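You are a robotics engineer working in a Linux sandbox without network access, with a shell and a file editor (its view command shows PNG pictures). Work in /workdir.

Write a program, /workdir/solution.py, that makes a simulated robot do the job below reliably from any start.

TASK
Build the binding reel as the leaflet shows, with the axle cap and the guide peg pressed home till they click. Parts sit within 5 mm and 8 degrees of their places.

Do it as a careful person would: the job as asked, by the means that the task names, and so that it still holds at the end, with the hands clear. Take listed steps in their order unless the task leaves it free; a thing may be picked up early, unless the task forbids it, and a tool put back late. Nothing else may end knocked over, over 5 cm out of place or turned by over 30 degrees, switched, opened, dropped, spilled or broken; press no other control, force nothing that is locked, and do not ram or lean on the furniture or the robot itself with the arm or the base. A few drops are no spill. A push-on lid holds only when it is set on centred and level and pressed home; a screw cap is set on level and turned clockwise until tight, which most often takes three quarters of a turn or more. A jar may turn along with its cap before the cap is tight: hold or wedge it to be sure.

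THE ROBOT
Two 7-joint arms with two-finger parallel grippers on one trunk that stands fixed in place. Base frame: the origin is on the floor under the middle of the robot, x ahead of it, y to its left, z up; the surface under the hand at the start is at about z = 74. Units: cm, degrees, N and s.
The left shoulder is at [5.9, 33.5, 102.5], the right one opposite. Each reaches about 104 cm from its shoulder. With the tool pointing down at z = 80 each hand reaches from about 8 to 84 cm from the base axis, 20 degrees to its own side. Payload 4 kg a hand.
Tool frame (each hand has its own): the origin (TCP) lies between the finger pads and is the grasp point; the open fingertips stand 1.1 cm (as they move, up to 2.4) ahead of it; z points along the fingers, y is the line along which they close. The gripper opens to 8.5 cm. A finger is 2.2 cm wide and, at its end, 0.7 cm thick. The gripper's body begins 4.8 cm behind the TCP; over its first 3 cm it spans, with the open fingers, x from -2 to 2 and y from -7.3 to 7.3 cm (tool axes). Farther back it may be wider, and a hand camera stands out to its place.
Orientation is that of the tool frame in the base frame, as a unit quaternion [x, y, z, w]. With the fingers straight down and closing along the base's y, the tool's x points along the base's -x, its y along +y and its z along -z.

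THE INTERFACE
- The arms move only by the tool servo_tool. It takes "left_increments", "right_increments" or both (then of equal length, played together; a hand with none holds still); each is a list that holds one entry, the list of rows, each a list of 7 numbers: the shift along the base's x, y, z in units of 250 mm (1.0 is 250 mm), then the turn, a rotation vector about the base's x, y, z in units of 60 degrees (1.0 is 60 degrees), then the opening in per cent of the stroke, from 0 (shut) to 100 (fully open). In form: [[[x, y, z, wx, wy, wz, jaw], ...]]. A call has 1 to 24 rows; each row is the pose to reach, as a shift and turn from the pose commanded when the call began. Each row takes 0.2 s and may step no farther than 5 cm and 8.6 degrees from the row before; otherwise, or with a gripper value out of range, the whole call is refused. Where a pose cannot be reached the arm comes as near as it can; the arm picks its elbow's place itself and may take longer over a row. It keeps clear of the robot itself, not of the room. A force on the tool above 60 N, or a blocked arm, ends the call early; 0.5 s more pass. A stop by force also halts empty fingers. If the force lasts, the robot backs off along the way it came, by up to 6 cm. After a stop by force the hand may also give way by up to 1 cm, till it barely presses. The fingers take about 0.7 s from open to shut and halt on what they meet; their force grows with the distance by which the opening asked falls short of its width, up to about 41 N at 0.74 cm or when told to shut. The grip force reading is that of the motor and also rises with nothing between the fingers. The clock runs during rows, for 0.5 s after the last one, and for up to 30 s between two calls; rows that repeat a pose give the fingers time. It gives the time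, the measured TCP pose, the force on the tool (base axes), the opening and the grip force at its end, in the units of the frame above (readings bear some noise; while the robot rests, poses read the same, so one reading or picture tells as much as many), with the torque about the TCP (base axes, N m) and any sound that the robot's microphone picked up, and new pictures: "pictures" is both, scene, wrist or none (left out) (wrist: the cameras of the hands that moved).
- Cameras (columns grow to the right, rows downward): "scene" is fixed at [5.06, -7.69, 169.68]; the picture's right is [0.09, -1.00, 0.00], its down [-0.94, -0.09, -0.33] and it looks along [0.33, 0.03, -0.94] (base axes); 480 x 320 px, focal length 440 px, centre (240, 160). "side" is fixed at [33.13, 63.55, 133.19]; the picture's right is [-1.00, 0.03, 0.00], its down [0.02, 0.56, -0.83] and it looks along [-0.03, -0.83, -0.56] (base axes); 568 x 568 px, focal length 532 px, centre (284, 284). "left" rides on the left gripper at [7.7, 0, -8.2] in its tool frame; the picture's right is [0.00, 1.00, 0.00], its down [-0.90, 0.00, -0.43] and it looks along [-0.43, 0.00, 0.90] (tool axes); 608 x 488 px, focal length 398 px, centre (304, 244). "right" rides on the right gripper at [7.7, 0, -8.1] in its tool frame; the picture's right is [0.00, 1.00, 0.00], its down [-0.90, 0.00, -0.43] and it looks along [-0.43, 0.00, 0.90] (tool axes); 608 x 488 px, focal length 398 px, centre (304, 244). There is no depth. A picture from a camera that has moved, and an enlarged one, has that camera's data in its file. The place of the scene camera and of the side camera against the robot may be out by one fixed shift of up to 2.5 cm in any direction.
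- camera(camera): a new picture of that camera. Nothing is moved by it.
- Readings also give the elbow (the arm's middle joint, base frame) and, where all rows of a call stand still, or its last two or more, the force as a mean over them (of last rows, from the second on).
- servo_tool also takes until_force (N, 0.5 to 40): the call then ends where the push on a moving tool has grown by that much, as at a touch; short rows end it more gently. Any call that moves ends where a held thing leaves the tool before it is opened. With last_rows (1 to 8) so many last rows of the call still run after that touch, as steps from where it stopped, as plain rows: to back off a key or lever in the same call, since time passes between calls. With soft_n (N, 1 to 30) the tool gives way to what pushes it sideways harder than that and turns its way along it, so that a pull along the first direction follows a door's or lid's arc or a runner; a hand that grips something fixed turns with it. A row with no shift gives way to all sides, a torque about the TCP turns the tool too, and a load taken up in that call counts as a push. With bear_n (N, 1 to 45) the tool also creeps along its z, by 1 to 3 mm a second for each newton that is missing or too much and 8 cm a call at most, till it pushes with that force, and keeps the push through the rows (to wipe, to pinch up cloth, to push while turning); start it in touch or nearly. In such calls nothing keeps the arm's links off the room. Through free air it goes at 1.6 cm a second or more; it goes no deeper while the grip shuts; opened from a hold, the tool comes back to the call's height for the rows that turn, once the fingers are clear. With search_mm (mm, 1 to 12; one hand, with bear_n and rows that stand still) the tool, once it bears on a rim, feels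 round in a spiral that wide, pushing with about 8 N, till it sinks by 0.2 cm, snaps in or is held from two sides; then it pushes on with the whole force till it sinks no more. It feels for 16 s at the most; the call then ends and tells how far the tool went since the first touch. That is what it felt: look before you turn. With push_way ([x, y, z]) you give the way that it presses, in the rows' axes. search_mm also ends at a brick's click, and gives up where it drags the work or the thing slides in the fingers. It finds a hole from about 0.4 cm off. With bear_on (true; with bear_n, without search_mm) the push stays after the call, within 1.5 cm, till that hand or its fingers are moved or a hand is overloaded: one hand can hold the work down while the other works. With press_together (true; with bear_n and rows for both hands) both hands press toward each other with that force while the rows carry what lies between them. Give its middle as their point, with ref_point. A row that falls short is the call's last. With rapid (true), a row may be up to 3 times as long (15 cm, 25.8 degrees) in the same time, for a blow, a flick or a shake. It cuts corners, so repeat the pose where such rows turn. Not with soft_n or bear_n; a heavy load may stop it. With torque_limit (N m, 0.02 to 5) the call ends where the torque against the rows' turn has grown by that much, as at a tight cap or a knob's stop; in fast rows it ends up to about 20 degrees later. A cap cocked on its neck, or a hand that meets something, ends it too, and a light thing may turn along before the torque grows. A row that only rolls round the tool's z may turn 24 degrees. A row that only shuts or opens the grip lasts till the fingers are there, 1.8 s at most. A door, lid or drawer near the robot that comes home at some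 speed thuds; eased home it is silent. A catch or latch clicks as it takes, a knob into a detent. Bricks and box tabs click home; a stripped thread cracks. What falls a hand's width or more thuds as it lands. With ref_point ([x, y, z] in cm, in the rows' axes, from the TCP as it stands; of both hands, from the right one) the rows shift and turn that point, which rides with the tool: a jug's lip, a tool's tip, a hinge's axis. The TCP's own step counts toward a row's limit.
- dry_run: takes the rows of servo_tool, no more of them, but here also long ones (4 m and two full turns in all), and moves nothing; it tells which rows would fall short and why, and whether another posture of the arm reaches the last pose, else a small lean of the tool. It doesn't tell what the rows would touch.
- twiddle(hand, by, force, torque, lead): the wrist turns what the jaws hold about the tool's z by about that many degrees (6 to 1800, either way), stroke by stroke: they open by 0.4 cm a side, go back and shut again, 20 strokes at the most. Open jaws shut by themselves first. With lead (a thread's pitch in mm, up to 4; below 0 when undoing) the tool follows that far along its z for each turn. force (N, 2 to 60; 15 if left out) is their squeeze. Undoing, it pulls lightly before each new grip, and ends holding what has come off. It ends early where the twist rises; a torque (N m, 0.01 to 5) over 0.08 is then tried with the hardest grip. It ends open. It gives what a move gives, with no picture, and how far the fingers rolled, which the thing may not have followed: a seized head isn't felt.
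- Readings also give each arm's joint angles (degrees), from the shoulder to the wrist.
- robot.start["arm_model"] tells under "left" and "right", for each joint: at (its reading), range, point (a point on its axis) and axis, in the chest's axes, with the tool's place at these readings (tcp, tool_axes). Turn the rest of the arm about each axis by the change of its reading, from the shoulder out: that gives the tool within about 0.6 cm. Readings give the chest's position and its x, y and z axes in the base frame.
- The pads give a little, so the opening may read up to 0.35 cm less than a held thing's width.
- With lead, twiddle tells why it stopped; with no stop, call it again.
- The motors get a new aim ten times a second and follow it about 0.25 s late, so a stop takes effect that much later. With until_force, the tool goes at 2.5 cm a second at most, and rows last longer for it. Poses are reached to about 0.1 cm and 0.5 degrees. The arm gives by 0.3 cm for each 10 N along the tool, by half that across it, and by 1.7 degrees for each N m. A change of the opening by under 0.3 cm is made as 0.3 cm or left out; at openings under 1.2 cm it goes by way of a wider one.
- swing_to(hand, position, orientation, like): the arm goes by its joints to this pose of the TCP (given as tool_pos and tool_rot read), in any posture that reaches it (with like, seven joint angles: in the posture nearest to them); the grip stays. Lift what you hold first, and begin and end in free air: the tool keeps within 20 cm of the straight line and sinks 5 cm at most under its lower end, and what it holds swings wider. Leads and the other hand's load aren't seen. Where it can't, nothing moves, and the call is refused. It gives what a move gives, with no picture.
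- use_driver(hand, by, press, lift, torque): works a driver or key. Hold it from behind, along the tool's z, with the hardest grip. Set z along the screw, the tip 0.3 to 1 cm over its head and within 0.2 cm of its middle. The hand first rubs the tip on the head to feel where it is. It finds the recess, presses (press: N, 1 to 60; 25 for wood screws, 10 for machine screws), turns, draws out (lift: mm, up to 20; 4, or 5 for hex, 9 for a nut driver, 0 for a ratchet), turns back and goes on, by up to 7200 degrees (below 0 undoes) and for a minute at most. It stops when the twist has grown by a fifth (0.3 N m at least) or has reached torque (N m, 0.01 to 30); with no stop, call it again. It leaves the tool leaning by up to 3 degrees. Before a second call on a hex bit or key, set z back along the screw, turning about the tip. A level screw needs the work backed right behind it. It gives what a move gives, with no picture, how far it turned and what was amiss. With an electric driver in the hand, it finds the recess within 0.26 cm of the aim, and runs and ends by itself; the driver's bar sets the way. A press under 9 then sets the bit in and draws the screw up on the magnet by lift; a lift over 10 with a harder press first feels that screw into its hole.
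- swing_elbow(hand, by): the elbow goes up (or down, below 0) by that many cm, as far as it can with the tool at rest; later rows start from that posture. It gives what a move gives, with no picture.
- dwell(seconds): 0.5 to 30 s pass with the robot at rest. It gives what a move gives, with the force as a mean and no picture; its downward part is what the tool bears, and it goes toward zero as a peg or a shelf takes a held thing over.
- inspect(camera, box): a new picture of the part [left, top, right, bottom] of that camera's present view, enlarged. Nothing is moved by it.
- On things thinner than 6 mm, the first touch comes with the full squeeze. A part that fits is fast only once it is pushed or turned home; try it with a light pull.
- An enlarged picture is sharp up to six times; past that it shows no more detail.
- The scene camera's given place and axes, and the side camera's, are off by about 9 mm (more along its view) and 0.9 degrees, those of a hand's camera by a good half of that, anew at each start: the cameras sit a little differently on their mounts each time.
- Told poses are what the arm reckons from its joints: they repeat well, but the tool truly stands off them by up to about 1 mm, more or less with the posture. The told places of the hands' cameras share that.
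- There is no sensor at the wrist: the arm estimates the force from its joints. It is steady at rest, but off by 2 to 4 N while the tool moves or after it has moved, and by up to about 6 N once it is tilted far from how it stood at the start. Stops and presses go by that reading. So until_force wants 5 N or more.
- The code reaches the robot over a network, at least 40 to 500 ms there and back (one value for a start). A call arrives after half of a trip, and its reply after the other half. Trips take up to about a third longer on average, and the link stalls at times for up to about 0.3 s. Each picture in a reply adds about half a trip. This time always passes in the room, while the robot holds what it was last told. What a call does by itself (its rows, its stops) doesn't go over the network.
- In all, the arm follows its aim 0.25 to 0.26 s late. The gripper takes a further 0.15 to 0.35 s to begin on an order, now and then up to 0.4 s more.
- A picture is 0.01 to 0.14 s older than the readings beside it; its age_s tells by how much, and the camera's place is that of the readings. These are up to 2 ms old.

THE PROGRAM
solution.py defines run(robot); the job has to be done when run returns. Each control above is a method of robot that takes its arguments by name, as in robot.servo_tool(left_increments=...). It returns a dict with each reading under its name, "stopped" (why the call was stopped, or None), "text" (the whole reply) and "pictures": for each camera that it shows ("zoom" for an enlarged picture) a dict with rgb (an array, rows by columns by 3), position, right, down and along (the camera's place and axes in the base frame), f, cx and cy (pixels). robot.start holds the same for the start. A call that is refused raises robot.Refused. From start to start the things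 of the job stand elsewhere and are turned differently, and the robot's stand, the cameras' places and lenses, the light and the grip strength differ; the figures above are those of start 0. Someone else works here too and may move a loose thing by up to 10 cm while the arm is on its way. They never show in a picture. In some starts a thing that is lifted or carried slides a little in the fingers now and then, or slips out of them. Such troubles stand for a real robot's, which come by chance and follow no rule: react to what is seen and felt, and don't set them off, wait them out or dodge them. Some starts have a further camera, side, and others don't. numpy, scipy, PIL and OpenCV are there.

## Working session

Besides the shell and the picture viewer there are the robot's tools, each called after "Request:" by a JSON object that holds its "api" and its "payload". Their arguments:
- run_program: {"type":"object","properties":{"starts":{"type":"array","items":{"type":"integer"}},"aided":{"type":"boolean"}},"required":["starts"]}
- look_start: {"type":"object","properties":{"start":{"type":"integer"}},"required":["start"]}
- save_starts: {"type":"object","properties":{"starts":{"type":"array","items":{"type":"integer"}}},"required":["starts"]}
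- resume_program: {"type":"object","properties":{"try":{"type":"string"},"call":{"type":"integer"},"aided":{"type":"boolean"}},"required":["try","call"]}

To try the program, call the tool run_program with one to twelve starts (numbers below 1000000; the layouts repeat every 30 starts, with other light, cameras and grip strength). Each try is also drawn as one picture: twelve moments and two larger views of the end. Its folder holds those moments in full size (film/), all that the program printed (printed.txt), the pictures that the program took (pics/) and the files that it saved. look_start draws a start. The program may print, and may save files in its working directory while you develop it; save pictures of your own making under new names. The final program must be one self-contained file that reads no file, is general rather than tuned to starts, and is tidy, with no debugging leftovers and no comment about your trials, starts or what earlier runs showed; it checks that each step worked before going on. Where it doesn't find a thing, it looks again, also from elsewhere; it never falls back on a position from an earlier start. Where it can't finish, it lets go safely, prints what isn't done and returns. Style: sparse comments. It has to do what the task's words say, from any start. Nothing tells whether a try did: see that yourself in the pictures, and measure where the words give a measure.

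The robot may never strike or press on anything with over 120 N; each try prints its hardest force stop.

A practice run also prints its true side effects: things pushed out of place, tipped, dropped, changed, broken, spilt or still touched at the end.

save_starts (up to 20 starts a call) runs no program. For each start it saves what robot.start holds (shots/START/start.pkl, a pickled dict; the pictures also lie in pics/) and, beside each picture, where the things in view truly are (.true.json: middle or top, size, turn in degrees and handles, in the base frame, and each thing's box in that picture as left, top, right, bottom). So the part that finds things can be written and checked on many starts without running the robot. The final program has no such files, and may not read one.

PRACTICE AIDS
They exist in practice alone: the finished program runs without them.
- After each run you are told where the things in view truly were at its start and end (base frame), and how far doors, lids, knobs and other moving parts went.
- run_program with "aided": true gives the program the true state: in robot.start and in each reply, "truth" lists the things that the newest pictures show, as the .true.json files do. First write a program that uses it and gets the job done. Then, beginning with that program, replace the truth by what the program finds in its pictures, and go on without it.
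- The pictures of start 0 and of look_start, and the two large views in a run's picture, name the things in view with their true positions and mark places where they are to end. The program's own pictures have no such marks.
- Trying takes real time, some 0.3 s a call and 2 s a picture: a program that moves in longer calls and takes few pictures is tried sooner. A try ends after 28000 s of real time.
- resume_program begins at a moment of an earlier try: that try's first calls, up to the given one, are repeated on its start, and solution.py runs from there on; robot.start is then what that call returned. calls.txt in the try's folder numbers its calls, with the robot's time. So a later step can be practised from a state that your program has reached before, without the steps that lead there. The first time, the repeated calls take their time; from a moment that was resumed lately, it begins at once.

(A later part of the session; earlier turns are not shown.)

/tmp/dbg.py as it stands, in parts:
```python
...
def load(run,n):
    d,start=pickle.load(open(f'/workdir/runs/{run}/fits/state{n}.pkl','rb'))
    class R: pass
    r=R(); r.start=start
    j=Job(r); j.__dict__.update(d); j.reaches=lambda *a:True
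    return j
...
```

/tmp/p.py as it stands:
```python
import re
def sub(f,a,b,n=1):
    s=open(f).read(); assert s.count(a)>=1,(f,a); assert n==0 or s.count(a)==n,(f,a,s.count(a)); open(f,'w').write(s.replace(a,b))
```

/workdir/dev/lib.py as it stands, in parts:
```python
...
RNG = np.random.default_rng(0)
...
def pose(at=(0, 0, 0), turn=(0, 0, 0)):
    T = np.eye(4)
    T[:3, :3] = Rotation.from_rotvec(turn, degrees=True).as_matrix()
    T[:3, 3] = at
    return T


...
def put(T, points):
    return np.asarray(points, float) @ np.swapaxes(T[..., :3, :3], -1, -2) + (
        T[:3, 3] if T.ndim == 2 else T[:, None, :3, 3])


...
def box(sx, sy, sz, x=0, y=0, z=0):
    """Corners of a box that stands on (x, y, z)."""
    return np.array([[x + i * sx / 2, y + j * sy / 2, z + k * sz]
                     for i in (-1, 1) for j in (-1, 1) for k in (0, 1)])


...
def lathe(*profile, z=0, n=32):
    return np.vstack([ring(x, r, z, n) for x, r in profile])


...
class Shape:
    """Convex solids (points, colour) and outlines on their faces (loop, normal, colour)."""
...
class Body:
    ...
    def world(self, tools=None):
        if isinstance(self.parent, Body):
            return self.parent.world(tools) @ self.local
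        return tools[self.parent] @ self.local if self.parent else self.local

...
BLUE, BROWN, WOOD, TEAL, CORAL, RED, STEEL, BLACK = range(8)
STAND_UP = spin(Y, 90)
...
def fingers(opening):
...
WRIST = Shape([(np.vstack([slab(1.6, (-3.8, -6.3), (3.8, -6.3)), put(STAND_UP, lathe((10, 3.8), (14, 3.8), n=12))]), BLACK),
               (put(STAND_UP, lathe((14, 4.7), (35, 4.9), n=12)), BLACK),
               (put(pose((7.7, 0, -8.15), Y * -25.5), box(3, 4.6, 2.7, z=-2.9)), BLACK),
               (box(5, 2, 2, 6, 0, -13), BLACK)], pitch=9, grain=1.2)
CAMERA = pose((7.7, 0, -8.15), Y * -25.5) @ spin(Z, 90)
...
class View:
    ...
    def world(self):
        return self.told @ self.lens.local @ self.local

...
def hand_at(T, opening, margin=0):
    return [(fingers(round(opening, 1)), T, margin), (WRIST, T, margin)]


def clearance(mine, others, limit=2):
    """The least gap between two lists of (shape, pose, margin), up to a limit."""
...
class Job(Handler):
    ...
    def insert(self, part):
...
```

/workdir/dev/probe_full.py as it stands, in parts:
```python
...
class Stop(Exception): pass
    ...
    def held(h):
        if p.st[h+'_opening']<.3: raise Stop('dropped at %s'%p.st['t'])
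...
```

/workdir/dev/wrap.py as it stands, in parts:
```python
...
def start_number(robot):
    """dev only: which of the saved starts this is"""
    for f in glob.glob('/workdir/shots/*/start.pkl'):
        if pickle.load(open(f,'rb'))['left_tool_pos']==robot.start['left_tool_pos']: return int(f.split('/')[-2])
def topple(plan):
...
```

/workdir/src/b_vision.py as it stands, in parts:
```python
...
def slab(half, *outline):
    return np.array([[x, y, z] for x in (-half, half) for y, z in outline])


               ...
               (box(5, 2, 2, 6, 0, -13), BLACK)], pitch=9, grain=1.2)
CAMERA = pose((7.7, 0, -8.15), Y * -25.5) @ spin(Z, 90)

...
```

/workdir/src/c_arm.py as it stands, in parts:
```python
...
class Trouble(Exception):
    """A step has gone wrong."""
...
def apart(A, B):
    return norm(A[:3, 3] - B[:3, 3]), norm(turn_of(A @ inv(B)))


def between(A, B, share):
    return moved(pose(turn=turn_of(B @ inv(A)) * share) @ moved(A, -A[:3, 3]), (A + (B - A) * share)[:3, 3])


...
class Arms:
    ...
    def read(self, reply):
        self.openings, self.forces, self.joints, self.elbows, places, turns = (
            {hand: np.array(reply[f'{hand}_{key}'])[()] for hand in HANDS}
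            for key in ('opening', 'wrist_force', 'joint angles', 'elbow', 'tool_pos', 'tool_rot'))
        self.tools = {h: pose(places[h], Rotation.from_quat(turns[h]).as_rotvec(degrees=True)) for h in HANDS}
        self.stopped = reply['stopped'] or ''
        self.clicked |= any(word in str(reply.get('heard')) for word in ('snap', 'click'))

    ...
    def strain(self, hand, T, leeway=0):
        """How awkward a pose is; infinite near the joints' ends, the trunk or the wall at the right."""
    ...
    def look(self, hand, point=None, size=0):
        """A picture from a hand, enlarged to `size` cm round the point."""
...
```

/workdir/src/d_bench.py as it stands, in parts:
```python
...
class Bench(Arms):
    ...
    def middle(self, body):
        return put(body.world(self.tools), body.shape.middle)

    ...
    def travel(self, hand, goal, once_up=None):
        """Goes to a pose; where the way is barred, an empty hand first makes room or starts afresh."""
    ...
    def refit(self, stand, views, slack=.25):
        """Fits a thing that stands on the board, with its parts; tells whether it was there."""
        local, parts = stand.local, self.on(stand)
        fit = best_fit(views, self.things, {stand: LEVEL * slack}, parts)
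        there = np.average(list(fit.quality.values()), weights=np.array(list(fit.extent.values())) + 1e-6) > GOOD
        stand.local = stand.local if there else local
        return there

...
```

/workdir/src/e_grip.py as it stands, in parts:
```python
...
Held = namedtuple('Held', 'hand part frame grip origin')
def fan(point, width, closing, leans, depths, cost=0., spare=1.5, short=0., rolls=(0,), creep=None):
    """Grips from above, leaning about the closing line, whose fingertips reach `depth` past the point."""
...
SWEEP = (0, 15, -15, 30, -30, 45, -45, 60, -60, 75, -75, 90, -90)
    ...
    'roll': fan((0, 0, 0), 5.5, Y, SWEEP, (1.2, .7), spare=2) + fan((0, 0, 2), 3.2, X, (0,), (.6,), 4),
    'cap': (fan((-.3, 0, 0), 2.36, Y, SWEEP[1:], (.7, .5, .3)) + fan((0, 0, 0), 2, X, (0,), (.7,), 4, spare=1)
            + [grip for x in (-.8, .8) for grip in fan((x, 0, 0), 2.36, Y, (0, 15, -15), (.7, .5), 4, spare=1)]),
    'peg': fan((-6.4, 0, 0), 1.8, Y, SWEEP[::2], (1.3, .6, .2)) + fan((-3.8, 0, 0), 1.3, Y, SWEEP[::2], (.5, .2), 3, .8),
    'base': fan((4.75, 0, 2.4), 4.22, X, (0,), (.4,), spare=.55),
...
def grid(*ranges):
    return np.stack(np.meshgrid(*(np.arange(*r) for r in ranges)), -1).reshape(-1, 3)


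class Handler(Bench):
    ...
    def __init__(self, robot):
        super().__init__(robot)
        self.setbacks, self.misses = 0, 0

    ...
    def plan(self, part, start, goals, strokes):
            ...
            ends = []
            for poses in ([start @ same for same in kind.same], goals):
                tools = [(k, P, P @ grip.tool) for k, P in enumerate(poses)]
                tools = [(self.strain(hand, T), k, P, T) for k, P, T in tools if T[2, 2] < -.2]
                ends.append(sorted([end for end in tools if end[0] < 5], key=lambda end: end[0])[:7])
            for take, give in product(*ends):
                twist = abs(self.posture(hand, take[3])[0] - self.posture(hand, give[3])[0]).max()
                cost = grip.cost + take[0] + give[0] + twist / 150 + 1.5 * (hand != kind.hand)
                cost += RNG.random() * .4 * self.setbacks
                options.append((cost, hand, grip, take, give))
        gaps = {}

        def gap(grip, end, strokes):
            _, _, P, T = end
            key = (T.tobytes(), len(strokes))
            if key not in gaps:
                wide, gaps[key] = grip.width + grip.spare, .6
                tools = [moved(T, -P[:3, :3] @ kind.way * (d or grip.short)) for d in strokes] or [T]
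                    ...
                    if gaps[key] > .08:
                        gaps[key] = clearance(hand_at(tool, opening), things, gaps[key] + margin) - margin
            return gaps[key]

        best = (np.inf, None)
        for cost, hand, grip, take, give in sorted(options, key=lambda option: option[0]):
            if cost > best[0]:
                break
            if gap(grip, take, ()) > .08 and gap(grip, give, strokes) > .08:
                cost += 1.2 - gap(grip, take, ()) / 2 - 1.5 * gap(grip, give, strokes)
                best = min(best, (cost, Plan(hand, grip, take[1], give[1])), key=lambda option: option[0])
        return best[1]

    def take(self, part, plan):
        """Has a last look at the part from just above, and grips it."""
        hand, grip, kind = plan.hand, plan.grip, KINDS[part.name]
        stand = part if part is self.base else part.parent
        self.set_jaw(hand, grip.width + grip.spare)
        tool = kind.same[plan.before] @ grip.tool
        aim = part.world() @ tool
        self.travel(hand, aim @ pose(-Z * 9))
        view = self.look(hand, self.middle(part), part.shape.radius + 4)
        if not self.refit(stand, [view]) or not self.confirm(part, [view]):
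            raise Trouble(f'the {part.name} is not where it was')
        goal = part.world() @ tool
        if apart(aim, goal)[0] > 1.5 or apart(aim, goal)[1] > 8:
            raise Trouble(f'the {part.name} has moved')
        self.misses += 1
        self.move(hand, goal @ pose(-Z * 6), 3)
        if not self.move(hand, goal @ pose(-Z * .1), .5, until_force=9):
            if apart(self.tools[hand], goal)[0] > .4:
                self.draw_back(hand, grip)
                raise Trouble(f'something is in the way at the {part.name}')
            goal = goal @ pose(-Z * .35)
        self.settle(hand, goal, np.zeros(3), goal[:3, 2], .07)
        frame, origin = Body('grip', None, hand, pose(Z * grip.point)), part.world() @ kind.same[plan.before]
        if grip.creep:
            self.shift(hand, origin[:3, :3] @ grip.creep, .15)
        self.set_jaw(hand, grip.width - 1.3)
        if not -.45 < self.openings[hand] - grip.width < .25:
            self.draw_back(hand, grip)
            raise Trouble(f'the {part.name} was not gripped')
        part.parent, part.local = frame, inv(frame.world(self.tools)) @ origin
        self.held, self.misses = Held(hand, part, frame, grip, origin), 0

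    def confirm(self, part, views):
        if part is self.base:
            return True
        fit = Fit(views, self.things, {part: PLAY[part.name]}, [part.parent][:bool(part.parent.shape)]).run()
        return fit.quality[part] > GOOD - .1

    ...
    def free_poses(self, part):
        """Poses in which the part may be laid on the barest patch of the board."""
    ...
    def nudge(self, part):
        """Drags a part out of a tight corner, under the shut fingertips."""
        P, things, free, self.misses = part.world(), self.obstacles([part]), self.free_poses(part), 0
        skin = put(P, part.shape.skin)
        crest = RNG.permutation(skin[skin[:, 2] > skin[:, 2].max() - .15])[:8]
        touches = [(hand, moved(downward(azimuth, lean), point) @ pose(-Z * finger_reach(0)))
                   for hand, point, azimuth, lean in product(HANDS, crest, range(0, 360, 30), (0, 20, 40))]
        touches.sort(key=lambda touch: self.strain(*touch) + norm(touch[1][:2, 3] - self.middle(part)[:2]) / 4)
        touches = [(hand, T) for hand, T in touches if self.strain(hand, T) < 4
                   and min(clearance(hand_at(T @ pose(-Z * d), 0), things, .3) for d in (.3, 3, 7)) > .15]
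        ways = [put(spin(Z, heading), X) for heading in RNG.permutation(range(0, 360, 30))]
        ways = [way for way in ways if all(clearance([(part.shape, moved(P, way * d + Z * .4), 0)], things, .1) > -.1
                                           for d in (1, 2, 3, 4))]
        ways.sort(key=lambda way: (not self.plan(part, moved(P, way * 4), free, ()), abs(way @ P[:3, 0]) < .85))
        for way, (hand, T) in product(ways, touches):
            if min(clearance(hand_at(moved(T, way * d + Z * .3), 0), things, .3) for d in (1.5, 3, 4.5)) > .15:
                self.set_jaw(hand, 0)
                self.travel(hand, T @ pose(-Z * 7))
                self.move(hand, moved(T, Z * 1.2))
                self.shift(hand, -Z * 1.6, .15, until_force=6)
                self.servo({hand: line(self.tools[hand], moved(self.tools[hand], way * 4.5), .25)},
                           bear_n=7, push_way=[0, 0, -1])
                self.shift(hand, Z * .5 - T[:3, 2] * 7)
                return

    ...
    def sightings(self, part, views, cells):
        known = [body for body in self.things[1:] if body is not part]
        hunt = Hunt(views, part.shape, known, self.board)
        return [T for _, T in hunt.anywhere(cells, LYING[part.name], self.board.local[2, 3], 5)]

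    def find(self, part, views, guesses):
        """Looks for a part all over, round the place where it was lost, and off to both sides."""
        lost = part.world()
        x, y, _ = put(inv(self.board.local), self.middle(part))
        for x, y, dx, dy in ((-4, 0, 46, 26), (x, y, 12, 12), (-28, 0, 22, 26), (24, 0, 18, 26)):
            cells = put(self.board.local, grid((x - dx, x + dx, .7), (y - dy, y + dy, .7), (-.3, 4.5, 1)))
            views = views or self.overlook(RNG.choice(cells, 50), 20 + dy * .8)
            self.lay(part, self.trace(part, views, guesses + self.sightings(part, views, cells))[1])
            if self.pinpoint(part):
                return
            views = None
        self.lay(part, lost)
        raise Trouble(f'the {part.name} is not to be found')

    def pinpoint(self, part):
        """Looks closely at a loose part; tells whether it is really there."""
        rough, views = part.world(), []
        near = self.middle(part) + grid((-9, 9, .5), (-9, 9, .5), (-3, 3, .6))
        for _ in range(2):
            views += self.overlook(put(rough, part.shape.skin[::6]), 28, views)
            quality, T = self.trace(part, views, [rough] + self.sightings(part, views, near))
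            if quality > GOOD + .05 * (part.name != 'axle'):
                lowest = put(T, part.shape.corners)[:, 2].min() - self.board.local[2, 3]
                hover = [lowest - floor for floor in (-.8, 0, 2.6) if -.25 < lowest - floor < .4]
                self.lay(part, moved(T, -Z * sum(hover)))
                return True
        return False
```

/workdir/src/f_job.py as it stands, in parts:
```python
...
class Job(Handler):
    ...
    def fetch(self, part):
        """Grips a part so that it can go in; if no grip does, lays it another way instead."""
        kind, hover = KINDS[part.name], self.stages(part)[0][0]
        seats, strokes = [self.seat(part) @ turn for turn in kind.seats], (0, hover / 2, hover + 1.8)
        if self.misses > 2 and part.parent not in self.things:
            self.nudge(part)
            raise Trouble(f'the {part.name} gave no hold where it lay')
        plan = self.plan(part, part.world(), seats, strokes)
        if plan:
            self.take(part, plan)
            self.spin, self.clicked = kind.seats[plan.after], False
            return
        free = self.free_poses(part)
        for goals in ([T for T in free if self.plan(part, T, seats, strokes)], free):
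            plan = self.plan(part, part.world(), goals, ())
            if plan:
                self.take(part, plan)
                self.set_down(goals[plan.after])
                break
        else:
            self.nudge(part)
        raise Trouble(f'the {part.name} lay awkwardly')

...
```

View /tmp/v.png

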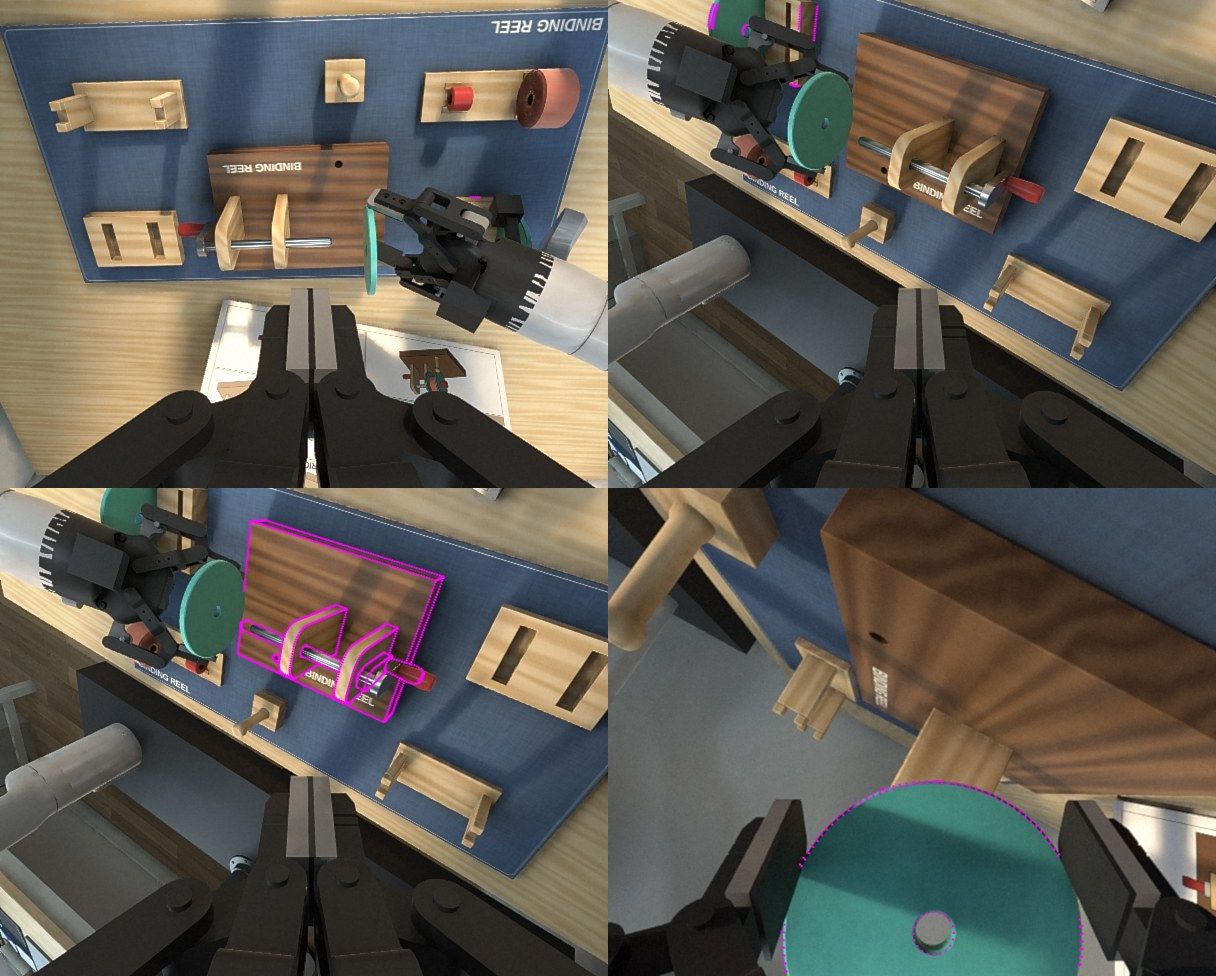

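```bash
cd /workdir && ls runs/040_start15/pics | grep png | awk -F_ '$1>590 && $1<660' | tr '\n' ' '; cat runs/040_start15/pics/629_right.json | tr -d ' \n' | cut -c1-400; echo; ls runs/040_start15/fits/*.pkl | grep -o "state6[0-3]." | tr '\n' ' '; sed -n '/^class Shape/,/^def /p' src/a_geom.py; grep -n -A6 "^def slab\|^def box\|^def finger_reach" src/*.py | cut -d- -f3-
```

```text
593_zoom.png 601_right.png 604_left.png 626_left.png 629_right.png 634_zoom.png 638_zoom.png 649_zoom.png 657_right.png {"position":[57.89,-29.32,121.4],"right":[-0.0772,-0.8594,-0.5053],"down":[-0.888,-0.1712,0.4269],"along":[-0.4534,0.4817,-0.7499],"f":398.0,"cx":304.0,"cy":244.0,"age_s":0.035}

state611 state625 state630 class Shape:
    """Convex solids (points, colour) and outlines on their faces (loop, normal, colour)."""

    def __init__(self, solids, marks=(), pitch=.25, grain=.6):
        self.planes, self.balls, lines, skin, tints = [], [], [], [], []
        for points, colour in solids:
            hull = ConvexHull(points)
            normals = hull.equations[:, :3]
            self.planes.append(np.unique(hull.equations.round(5), axis=0))
            middle = (points.min(0) + points.max(0)) / 2
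            self.balls.append((middle, norm(points - middle, axis=1).max()))
            for i, (corners, others) in enumerate(zip(hull.simplices, hull.neighbors)):
                for k, j in enumerate(others):
                    if j > i and normals[i] @ normals[j] < .9999:
                        a, b = points[np.delete(corners, k)]
                        lines.append((a, b, normals[i], normals[j], normals[i] + normals[j], colour))
            faces = points[hull.simplices]
            area = norm(np.cross(faces[:, 1] - faces[:, 0], faces[:, 2] - faces[:, 0]), axis=1)
            count = 20 * int(hull.area / grain ** 2 + 4)
            chosen = faces[RNG.choice(len(faces), count, p=area / area.sum())]
            cloud = np.vstack([points[hull.vertices], np.einsum('nk,nkd->nd', RNG.dirichlet([.6] * 3, count), chosen)])
            cloud = cloud[np.unique((cloud / grain).round(), axis=0, return_index=True)[1]]
            skin.append(cloud)
            tints += [colour] * len(cloud)
        for loop, normal, colour in marks:
            for a, b in zip(loop, np.roll(loop, 1, 0)):
                lines.append((a, b, normal, normal, loop.mean(0) - (a + b) / 2, colour))
        rows = []
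        for a, b, n1, n2, out, colour in lines:
            length = norm(b - a)
            count = int(length / pitch + .999)
            sharp = n1 is n2 or n1 @ n2 < .8
            rows += [[*(a + (b - a) * (k + .5) / count), *(b - a) / length, *n1, *n2, *unit(out),
                      sharp, colour, length / count] for k in range(count)]
        self.edges = np.array(rows)
        self.skin, self.tints = np.vstack(skin), np.array(tints)
        self.solids, self.hulls = solids, [points for points, _ in solids]
        self.corners = np.vstack(self.hulls)
        self.middle = (self.corners.min(0) + self.corners.max(0)) / 2
        self.radius = norm(self.corners - self.middle, axis=1).max()

    def hides(self, points, eye, grow):
        """Which points this shape hides from the eye, all in its own frame."""
        hidden = np.zeros(len(points), bool)
        ray = eye - points
        length = norm(ray, axis=1)
        ray = ray / length[:, None]
        for planes, (middle, radius) in zip(self.planes, self.balls):
            along = np.clip(((middle - points) * ray).sum(1), 0, length)
            near = np.flatnonzero(norm(points + ray * along[:, None] - middle, axis=1) < radius + grow)
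            if len(near):
                height = points[near] @ planes[:, :3].T + planes[:, 3] - grow
                rate = ray[near] @ planes[:, :3].T
                t = -height / np.where(abs(rate) < 1e-9, 1e-9, rate)
                enter = np.where(rate < 0, t, 0).max(1)
                leave = np.where(rate >= 0, t, np.inf).min(1)
                hidden[near] |= np.maximum(enter, 0) < np.minimum(leave, length[near])
        return hidden

    def gap(self, points, limit):
        """Least distance from the points to this shape, up to a limit."""
        least = limit
        for planes, (middle, radius) in zip(self.planes, self.balls):
            near = points[norm(points - middle, axis=1) < radius + least]
            if len(near):
                least = min(least, (near @ planes[:, :3].T + planes[:, 3]).max(1).min())
        return least


class Body:
    """A shape whose pose is given in the frame of its parent: a body, a hand's name or None."""

    def __init__(self, name, shape, parent, local):
        self.name, self.shape, self.parent, self.local = name, shape, parent, local

    def world(self, tools=None):
        if isinstance(self.parent, Body):
            return self.parent.world(tools) @ self.local
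        return tools[self.parent] @ self.local if self.parent else self.local

    def rest_on(self, parent, world):
        self.parent, self.local = parent, inv(parent.world()) @ world

    def chain(self):
        return [self] + (self.parent.chain() if isinstance(self.parent, Body) else [])


# ---------------------------------------------------------------- the kit

BLUE, BROWN, WOOD, TEAL, CORAL, RED, STEEL, BLACK = range(8)
STAND_UP = spin(Y, 90)
SLOTS = (2, 7.5)
PEG_HOLE = (-4.5, -5.8, 2.6)
BORE_HEIGHT = 9.2
AXLE_HEIGHT = .6 + BORE_HEIGHT
SHAFT = 12.8


def upright_points():
src/a_geom.py:58:def box(sx, sy, sz, x=0, y=0, z=0):
    """Corners of a box that stands on (x, y, z)."""
    return np.array([[x + i * sx / 2, y + j * sy / 2, z + k * sz]
                     for i in (-1, 1) for j in (-1, 1) for k in (0, 1)])


def ring(x, r, z=0, n=32):

src/b_vision.py:5:def finger_reach(opening):
    return 2.4 - 1.3 * (opening / 8.5) ** 2


src/b_vision.py:9:def slab(half, *outline):
    return np.array([[x, y, z] for x in (-half, half) for y, z in outline])


@lru_cache(None)
def fingers(opening):
    w, e = opening / 2, finger_reach(opening)
```

```bash
cd /workdir && cat > /tmp/d2.py <<'E'
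import sys,json; sys.path.insert(0,'/tmp')
from dbg import *
j=load('040_start15',625); T=j.tools['left']; print(j.openings)
disc=j.order[5]
for b in j.things[1:]:
    if b is not j.held.part:
        g=[clearance([m],[(b.shape,b.world(),0)],3) for m in hand_at(T,j.openings['left'])]
        if min(g)<3: print(b.name,np.round(g,2))
pts=put(inv(T)@disc.world(),disc.shape.skin)
for name,sh in (('fingers',fingers(round(j.openings['left'],1))),('wrist',WRIST)):
    for k,pl in enumerate(sh.planes):
        d=(pts@pl[:,:3].T+pl[:,3]).max(1); print(name,k,d.min().round(2),pts[d.argmin()].round(1))
ims=[]
for f in ('626_left','629_right'):
    pass
import glob
print([l for l in open('/workdir/runs/040_start15/calls.txt') if 'camera' in l and 595<int(l.split()[0])<660])
for f in sorted(glob.glob('/workdir/runs/040_start15/pics/*_right.json')):
    c=json.load(open(f))
    if 590<int(f.split('/')[-1].split('_')[0])<660: print(f[-14:],c['position'])
print((j.tools['right']@CAMERA)[:3,3])
E
python3 /tmp/d2.py; ls runs/040_start15/pics | wc -l
```

```text
{'left': np.float64(8.07), 'right': np.float64(0.0)}
base [2.31 3.  ]
disc holder [3.   2.06]
disc [3.   1.12]
fingers 0 8.98 [ 10.    4.1 -11.5]
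fingers 1 6.54 [  7.7   3.6 -13.7]
fingers 2 6.38 [  8.1   3.3 -12.8]
fingers 3 8.22 [  9.3  11.6 -10.8]
fingers 4 4.69 [  5.9   9.9 -13.1]
fingers 5 5.12 [  7.1   3.9 -13.4]
wrist 0 4.01 [  6.2   4.8 -13.7]
wrist 1 3.12 [  5.8   5.5 -13.9]
wrist 2 1.12 [ 10.9   3.4 -11. ]
wrist 3 1.97 [  9.4   3.  -12.3]
['605 869.5 s camera\n', '608 872.2 s camera\n', '613 878.0 s camera\n', '620 891.5 s camera\n', '625 899.4 s camera\n', '626 901.8 s camera\n', '628 902.3 s camera\n', '648 934.4 s camera\n', '651 937.4 s camera\n']
601_right.json [54.85, -13.26, 108.12]
629_right.json [57.89, -29.32, 121.4]
657_right.json [54.94, -13.03, 107.96]
[ 62.42 -18.69 113.96]
436
```

```bash
cd /workdir && cat > /tmp/d2.py <<'E'
import sys,json,glob; sys.path.insert(0,'/tmp')
from dbg import *
j=load('040_start15',625); T=j.tools['left']
fs=sorted(glob.glob('/workdir/runs/040_start15/pics/*_right.json'))
k=int(np.argmin([norm(np.array(json.load(open(f))['position'])-(j.tools['right']@CAMERA)[:3,3]) for f in fs])); print(fs[k-1:k+1])
ims=[]
for f in fs[k-1:k+1]:
    c=json.load(open(f)); im=cv2.imread(f[:-4]+'png'); C=np.eye(4); C[:3]=np.c_[c['right'],c['down'],c['along'],c['position']]; C=C@j.lenses['right'].local
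    S=3; im=cv2.resize(im,None,fx=S,fy=S,interpolation=cv2.INTER_CUBIC); im=(255*(im/255.)**.6).astype(np.uint8)
    def px(P):
        q=put(inv(C),P); return (q[:,:2]/q[:,2:]*c['f']+[c['cx'],c['cy']])*S
    for sh,col in ((fingers(8.1),(0,255,255)),(WRIST,(255,0,255))):
        for h in sh.hulls:
            cv2.polylines(im,[cv2.convexHull(px(put(T,h)).astype(np.int32))],True,col,1,cv2.LINE_AA)
    m=px(put(T,np.array([[2,0,-9.]])))[0].astype(int); x0=int(np.clip(m[0]-400,0,im.shape[1]-800)); y0=int(np.clip(m[1]-380,0,im.shape[0]-760))
    ims.append(im[y0:y0+760,x0:x0+800])
cv2.imwrite('/tmp/v.png',np.hstack(ims))
E
python3 /tmp/d2.py
```

```text
['/workdir/runs/040_start15/pics/673_right.json', '/workdir/runs/040_start15/pics/678_right.json']
```

View /tmp/v.png

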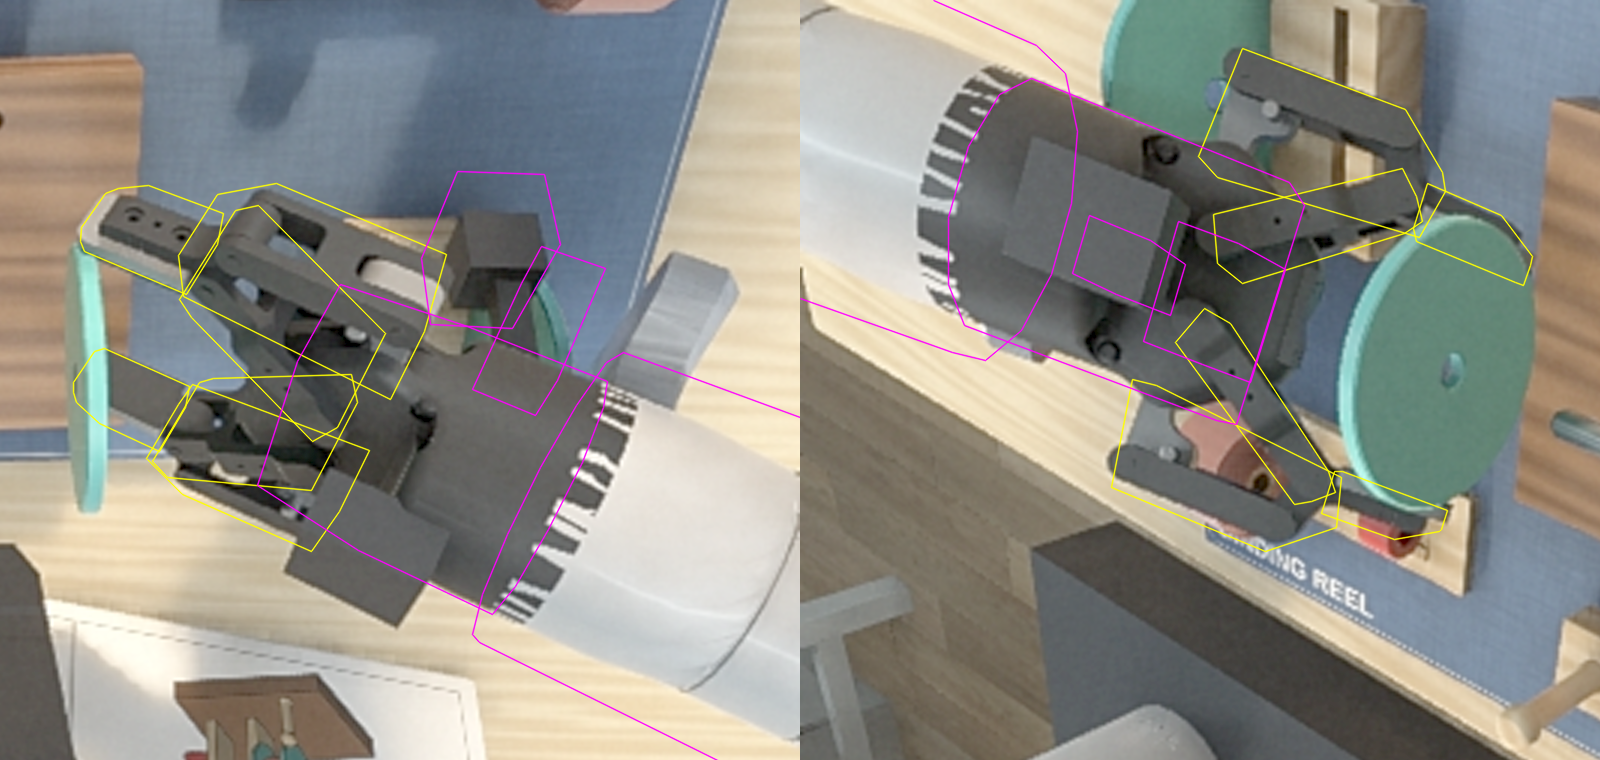

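```bash
cd /workdir && cat > /tmp/d3.py <<'E'
import sys,json,glob; sys.path.insert(0,'/tmp')
from dbg import *
j=load('040_start15',625); T=j.tools['left']
cams=[]
for n in (673,678):
    f=f'/workdir/runs/040_start15/pics/{n}_right.json'
    c=json.load(open(f)); im=cv2.imread(f[:-4]+'png'); C=np.eye(4); C[:3]=np.c_[c['right'],c['down'],c['along'],c['position']]; cams.append((im,C@j.lenses['right'].local,c,T))
for s in (0,):
    st=pickle.load(open(f'/workdir/shots/{s}/start.pkl','rb')); 
    Tl=pose(st['left_tool_pos'],Rotation.from_quat(st['left_tool_rot']).as_rotvec(degrees=True)); Tr=pose(st['right_tool_pos'],Rotation.from_quat(st['right_tool_rot']).as_rotvec(degrees=True))
    for name,TT in (('side',Tr),('scene',Tr)):
        c=st['pictures'][name]; C=np.eye(4); C[:3]=np.c_[c['right'],c['down'],c['along'],c['position']]; cams.append((c['rgb'][...,::-1].copy(),C,c,TT))
EXTRA=eval(sys.argv[1]) if len(sys.argv)>1 else []
ims=[]
for im,C,c,T in cams:
    q=put(inv(C)@T,np.array([0,0,-12.])); S=q[2]/c['f']*26
    m=(q[:2]/q[2]*c['f']+[c['cx'],c['cy']])
    M=np.array([[S,0,380-m[0]*S],[0,S,330-m[1]*S]]); im=cv2.warpAffine(im,M,(760,660),flags=cv2.INTER_CUBIC); im=(255*(im/255.)**.6).astype(np.uint8)
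    def px(P):
        q=put(inv(C),P); return (q[:,:2]/q[:,2:]*c['f']+[c['cx'],c['cy']]-.5)*S+M[:,2]
    for hs,col in ((WRIST.hulls,(255,0,255)),(EXTRA,(0,0,255))):
        for h in hs: cv2.polylines(im,[cv2.convexHull(px(put(T,h)).astype(np.int32))],True,col,1,cv2.LINE_AA)
    ims.append(im)
cv2.imwrite('/tmp/v.png',np.vstack([np.hstack(ims[:2]),np.hstack(ims[2:])]))
E
python3 /tmp/d3.py "[box(3,3.6,3.6,-5.3,0,-12.6),box(3,9,2.6,6,0,-18)]"
```

```text
(no output)
```

View /tmp/v.png

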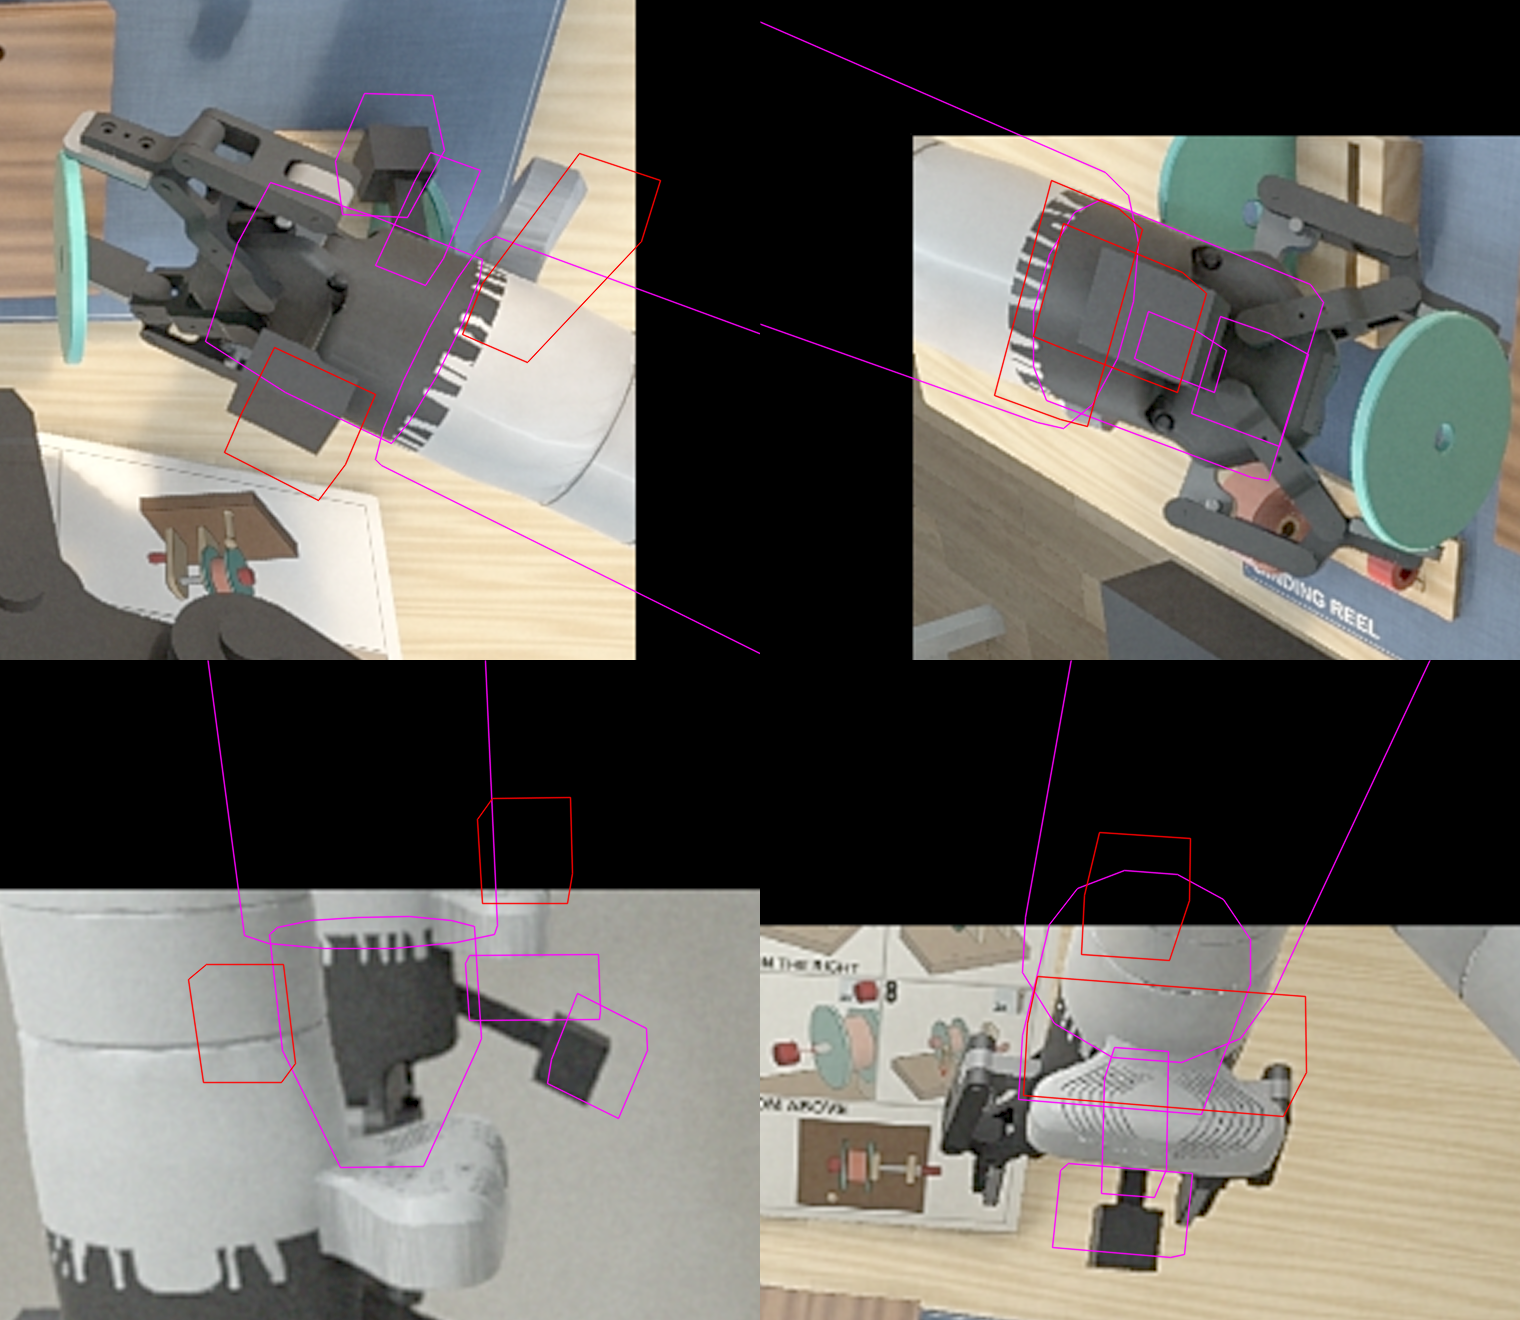

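```bash
cd /workdir && python3 /tmp/d3.py "[box(2,3.8,3.9,-4.3,0,-12.1),box(4,9.2,2.6,5.5,0,-16.2)]" && python3 -c "
import cv2; im=cv2.imread('/tmp/v.png'); cv2.imwrite('/tmp/v.png',cv2.resize(im,None,fx=.7,fy=.7,interpolation=cv2.INTER_AREA))"; grep -n "WRIST" src/*.py | cut -c1-150
```

```text
src/b_vision.py:23:WRIST = Shape([(np.vstack([slab(1.6, (-3.8, -6.3), (3.8, -6.3)), put(STAND_UP, lathe((10, 3.8), (14, 3.8), n=12))]), BLACK),
src/b_vision.py:98:                found.append((WRIST, tool, .5))
src/c_arm.py:54:    return [(fingers(round(opening, 1)), T, margin), (WRIST, T, margin)]
```

View /tmp/v.png

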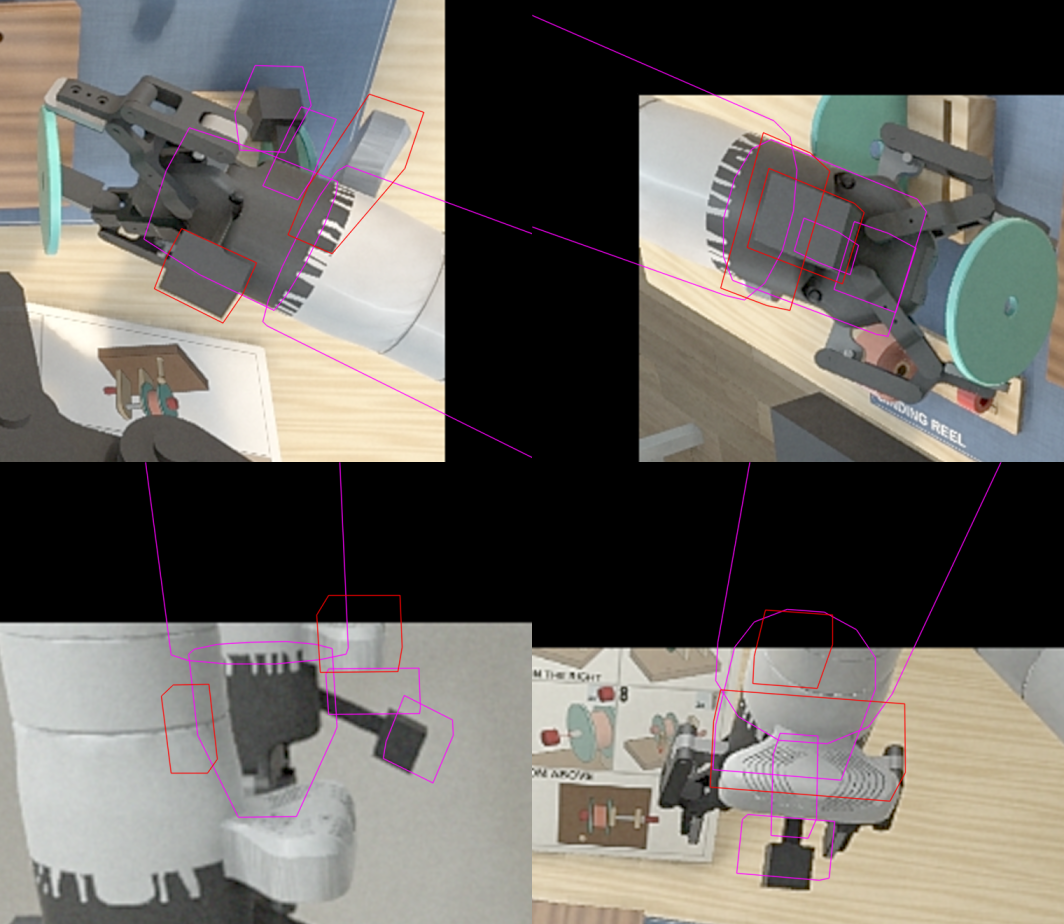

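```bash
cd /workdir && cat > /tmp/e2.py <<'E'
exec(open('/tmp/p.py').read())
V,B,G,J='src/b_vision.py','src/d_bench.py','src/e_grip.py','src/f_job.py'
s=open(V).read(); a=s.index('WRIST = Shape('); b=s.index('CAMERA = ')
s=s[:a]+'''WRIST = Shape([(points, BLACK) for points in (
    np.vstack([slab(1.6, (-3.8, -6.3), (3.8, -6.3)), put(STAND_UP, lathe((10, 3.8), (14, 3.8), n=12))]),
    put(STAND_UP, lathe((14, 4.7), (35, 4.9), n=12)),
    put(pose((7.7, 0, -8.15), Y * -25.5), box(3, 4.6, 2.7, z=-2.9)), box(5, 2, 2, 6, 0, -13),
    box(4.2, 9.2, 2.6, 5.6, 0, -16.2), box(2, 3.8, 3.9, -4.3, 0, -12.1))], pitch=9, grain=1.2)
'''+s[b:]
open(V,'w').write(s)
sub(G,"""    'cap': (fan((-.3, 0, 0), 2.36, Y, SWEEP[1:], (.7, .5, .3)) + fan((0, 0, 0), 2, X, (0,), (.7,), 4, spare=1)
""","""    'cap': (fan((-.3, 0, 0), 2.36, Y, SWEEP[1:], (.7, .5, .3)) + fan((0, 0, 0), 2, X, (0,), (.7,), 4, spare=1)
            + fan((.4, 0, 0), 2.36, Y, (30, 45), (.3,), 3, spare=1)
""")
sub(G,"self.setbacks, self.misses = 0, 0","self.setbacks, self.misses = 0, []")
sub(G,"Held(hand, part, frame, grip, origin), 0","Held(hand, part, frame, grip, origin), []")
sub(G,"self.free_poses(part), 0","self.free_poses(part), []")
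sub(J,"self.misses > 2 and","len(self.misses) > 2 and")
sub(G,"""        self.travel(hand, aim @ pose(-Z * 9))
        view = self.look(hand, self.middle(part), part.shape.radius + 4)
        if not self.refit(stand, [view]) or not self.confirm(part, [view]):
            raise Trouble(f'the {part.name} is not where it was')
        goal = part.world() @ tool
        if apart(aim, goal)[0] > 1.5 or apart(aim, goal)[1] > 8:
            raise Trouble(f'the {part.name} has moved')
        self.misses += 1
""","""        self.misses.append(aim)
        self.travel(hand, aim @ pose(-Z * 9))
        view = self.look(hand, self.middle(part), part.shape.radius + 4)
        there = self.refit(stand, [view]) and self.confirm(part, [view])
        goal = part.world() @ tool
        if not there or not near(aim, goal, 1.5, 8):
            if stand.shape:
                self.misses.pop()
            raise Trouble(f'the {part.name} is not where it was')
""")
sub('src/c_arm.py',"""def between(A""","""def near(A, B, distance, turn):
    return all(np.less(apart(A, B), (distance, turn)))


def between(A""")
sub(G,"        near = self.middle(part) + grid(","        cells = self.middle(part) + grid(")
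sub(G,"self.sightings(part, views, near))","self.sightings(part, views, cells))")
sub(G,"""                cost += RNG.random() * .4 * self.setbacks
""","""                cost += RNG.random() * .4 * self.setbacks + sum(near(T, take[3], 2, 25) for T in self.misses)
""")
sub(G,"""            if gap(grip, take, ()) > .08 and gap(grip, give, strokes) > .08:
""","""            if (max(self.strain(hand, end[3] @ pose(-Z * 9), 2) for end in (take, give)) < np.inf
                    and gap(grip, take, ()) > .08 and gap(grip, give, strokes) > .08):
""")
E
python3 /tmp/e2.py && python3 dev/build.py && grep -n "near\b" src/*.py | grep -v "near(" | cut -c1-110 | head; python3 - <<'E'
import sys; sys.path.insert(0,'/tmp')
from dbg import *
j=load('040_start15',625); T=j.tools['left']; d=j.order[5]
print('gap at the blocked pose',clearance(hand_at(T,8.1),[(d.shape,d.world(),0)],3))
E
n=$(grep -n "fell short" runs/040_start16/trace.txt | head -1 | cut -d: -f1); sed -n "$((n-6)),\$p" runs/040_start16/trace.txt | grep -e "!!" -e "found" -e "follow failed" -e "dry {" -e " take " -e "set_down" -e "nudge" | sed 's/  */ /g; s/.truth.: \[.*\]}/.../' | cut -c1-260 | head -20
```

```text
src/a_geom.py:128:            near = np.flatnonzero(norm(points + ray * along[:, None] - middle, axis=1) < rad
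src/a_geom.py:129:            if len(near):
src/a_geom.py:130:                height = points[near] @ planes[:, :3].T + planes[:, 3] - grow
src/a_geom.py:131:                rate = ray[near] @ planes[:, :3].T
src/a_geom.py:135:                hidden[near] |= np.maximum(enter, 0) < np.minimum(leave, length[near])
src/a_geom.py:142:            near = points[norm(points - middle, axis=1) < radius + least]
src/a_geom.py:143:            if len(near):
src/a_geom.py:144:                least = min(least, (near @ planes[:, :3].T + planes[:, 3]).max(1).min())
src/b_vision.py:361:    def on_level(self, near, reach, turn, count=2, score=None):
src/b_vision.py:363:        poses = np.repeat(near[None], 9000, 0)
gap at the blocked pose -0.40768711872411956
 626 882.3 !! Trouble the left hand fell short of its way. 
 626 882.3 follow failed: from [ 62.2 38.9 13.1 88.9 -55.1 40.6 -94.2] to P[ 24.4 -20.9 18.1] lean21 cam-130 [ 79. 46. 0. 63. 15. 56. 135.] at P[ 24.3 -20.8 26. ] lean20 cam-124 [ 57.2 52.5 -58.1 53.1 59. 81.5 113.2] other P[28.6 -9.7 18.1] lean20 cam90
 627 882.3 dry {'stopped': None, 'left hand would fall short': 'row 2, 3 (row 2: the arm would meet the other arm; short by 0.2 cm and 6.0 degrees; another posture of the arm reaches the last pose)', ...], 'pictures': {}} left hand would fall short: row 2, 3 (
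 627 882.3 found peg [ 31.1 -36.53 75.21] x [ 0.07 -1. 0.04] z [0.04 0.04 1. ] | truth [([41.1, -4.0, 78.4], -74.0, 0)]
 856 920.6 !! Trouble the left hand finds no view
 856 920.6 found peg [ 31.26 -36.83 75.37] x [ 0.02 -1. -0.01] z [-0.02 0.01 -1. ] | truth [([41.1, -4.0, 78.4], -74.0, 0)]
1170 1198.3 !! Trouble the peg is not to be found
1170 1198.3 found peg [ 31.26 -36.83 75.37] x [ 0.02 -1. -0.01] z [-0.02 0.01 -1. ] | truth [([41.1, -4.0, 78.4], -74.0, 0)]
1308 1400.8 !! Trouble the peg is not to be found
1308 1400.8 found peg [ 31.26 -36.83 75.37] x [ 0.02 -1. -0.01] z [-0.02 0.01 -1. ] | truth [([41.1, -4.0, 78.4], -74.0, 0)]
1535 1483.9 !! Trouble the left hand finds no view
1535 1483.9 found peg [ 30.97 -36.47 74.87] x [-0. -1. -0.04] z [ 0.02 -0.04 1. ] | truth [([41.1, -4.0, 78.4], -74.0, 0)]
1760 1726.4 !! Trouble the left hand finds no view
1760 1726.4 found peg [ 31.23 -36.39 74.48] x [-0.08 -1. 0.03] z [0.02 0.02 1. ] | truth [([41.1, -4.0, 78.4], -74.0, 0)]
1862 1945.0 !! Trouble the peg is not to be found
1862 1945.0 found peg [ 31.23 -36.39 74.48] x [-0.08 -1. 0.03] z [0.02 0.02 1. ] | truth [([41.1, -4.0, 78.4], -74.0, 0)]
2014 2142.7 !! Trouble the peg is not to be found
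2014 2142.7 found peg [ 31.23 -36.39 74.48] x [-0.08 -1. 0.03] z [0.02 0.02 1. ] | truth [([41.1, -4.0, 78.4], -74.0, 0)]
2079 2264.2 found peg [41.02 -3.8 78.41] x [-0.01 0.02 -1. ] z [0.65 0.76 0.01] | truth [([41.1, -4.0, 78.4], -74.0, 0)]
2085 2277.7 take peg plan(left c0.0 w1.8)
```

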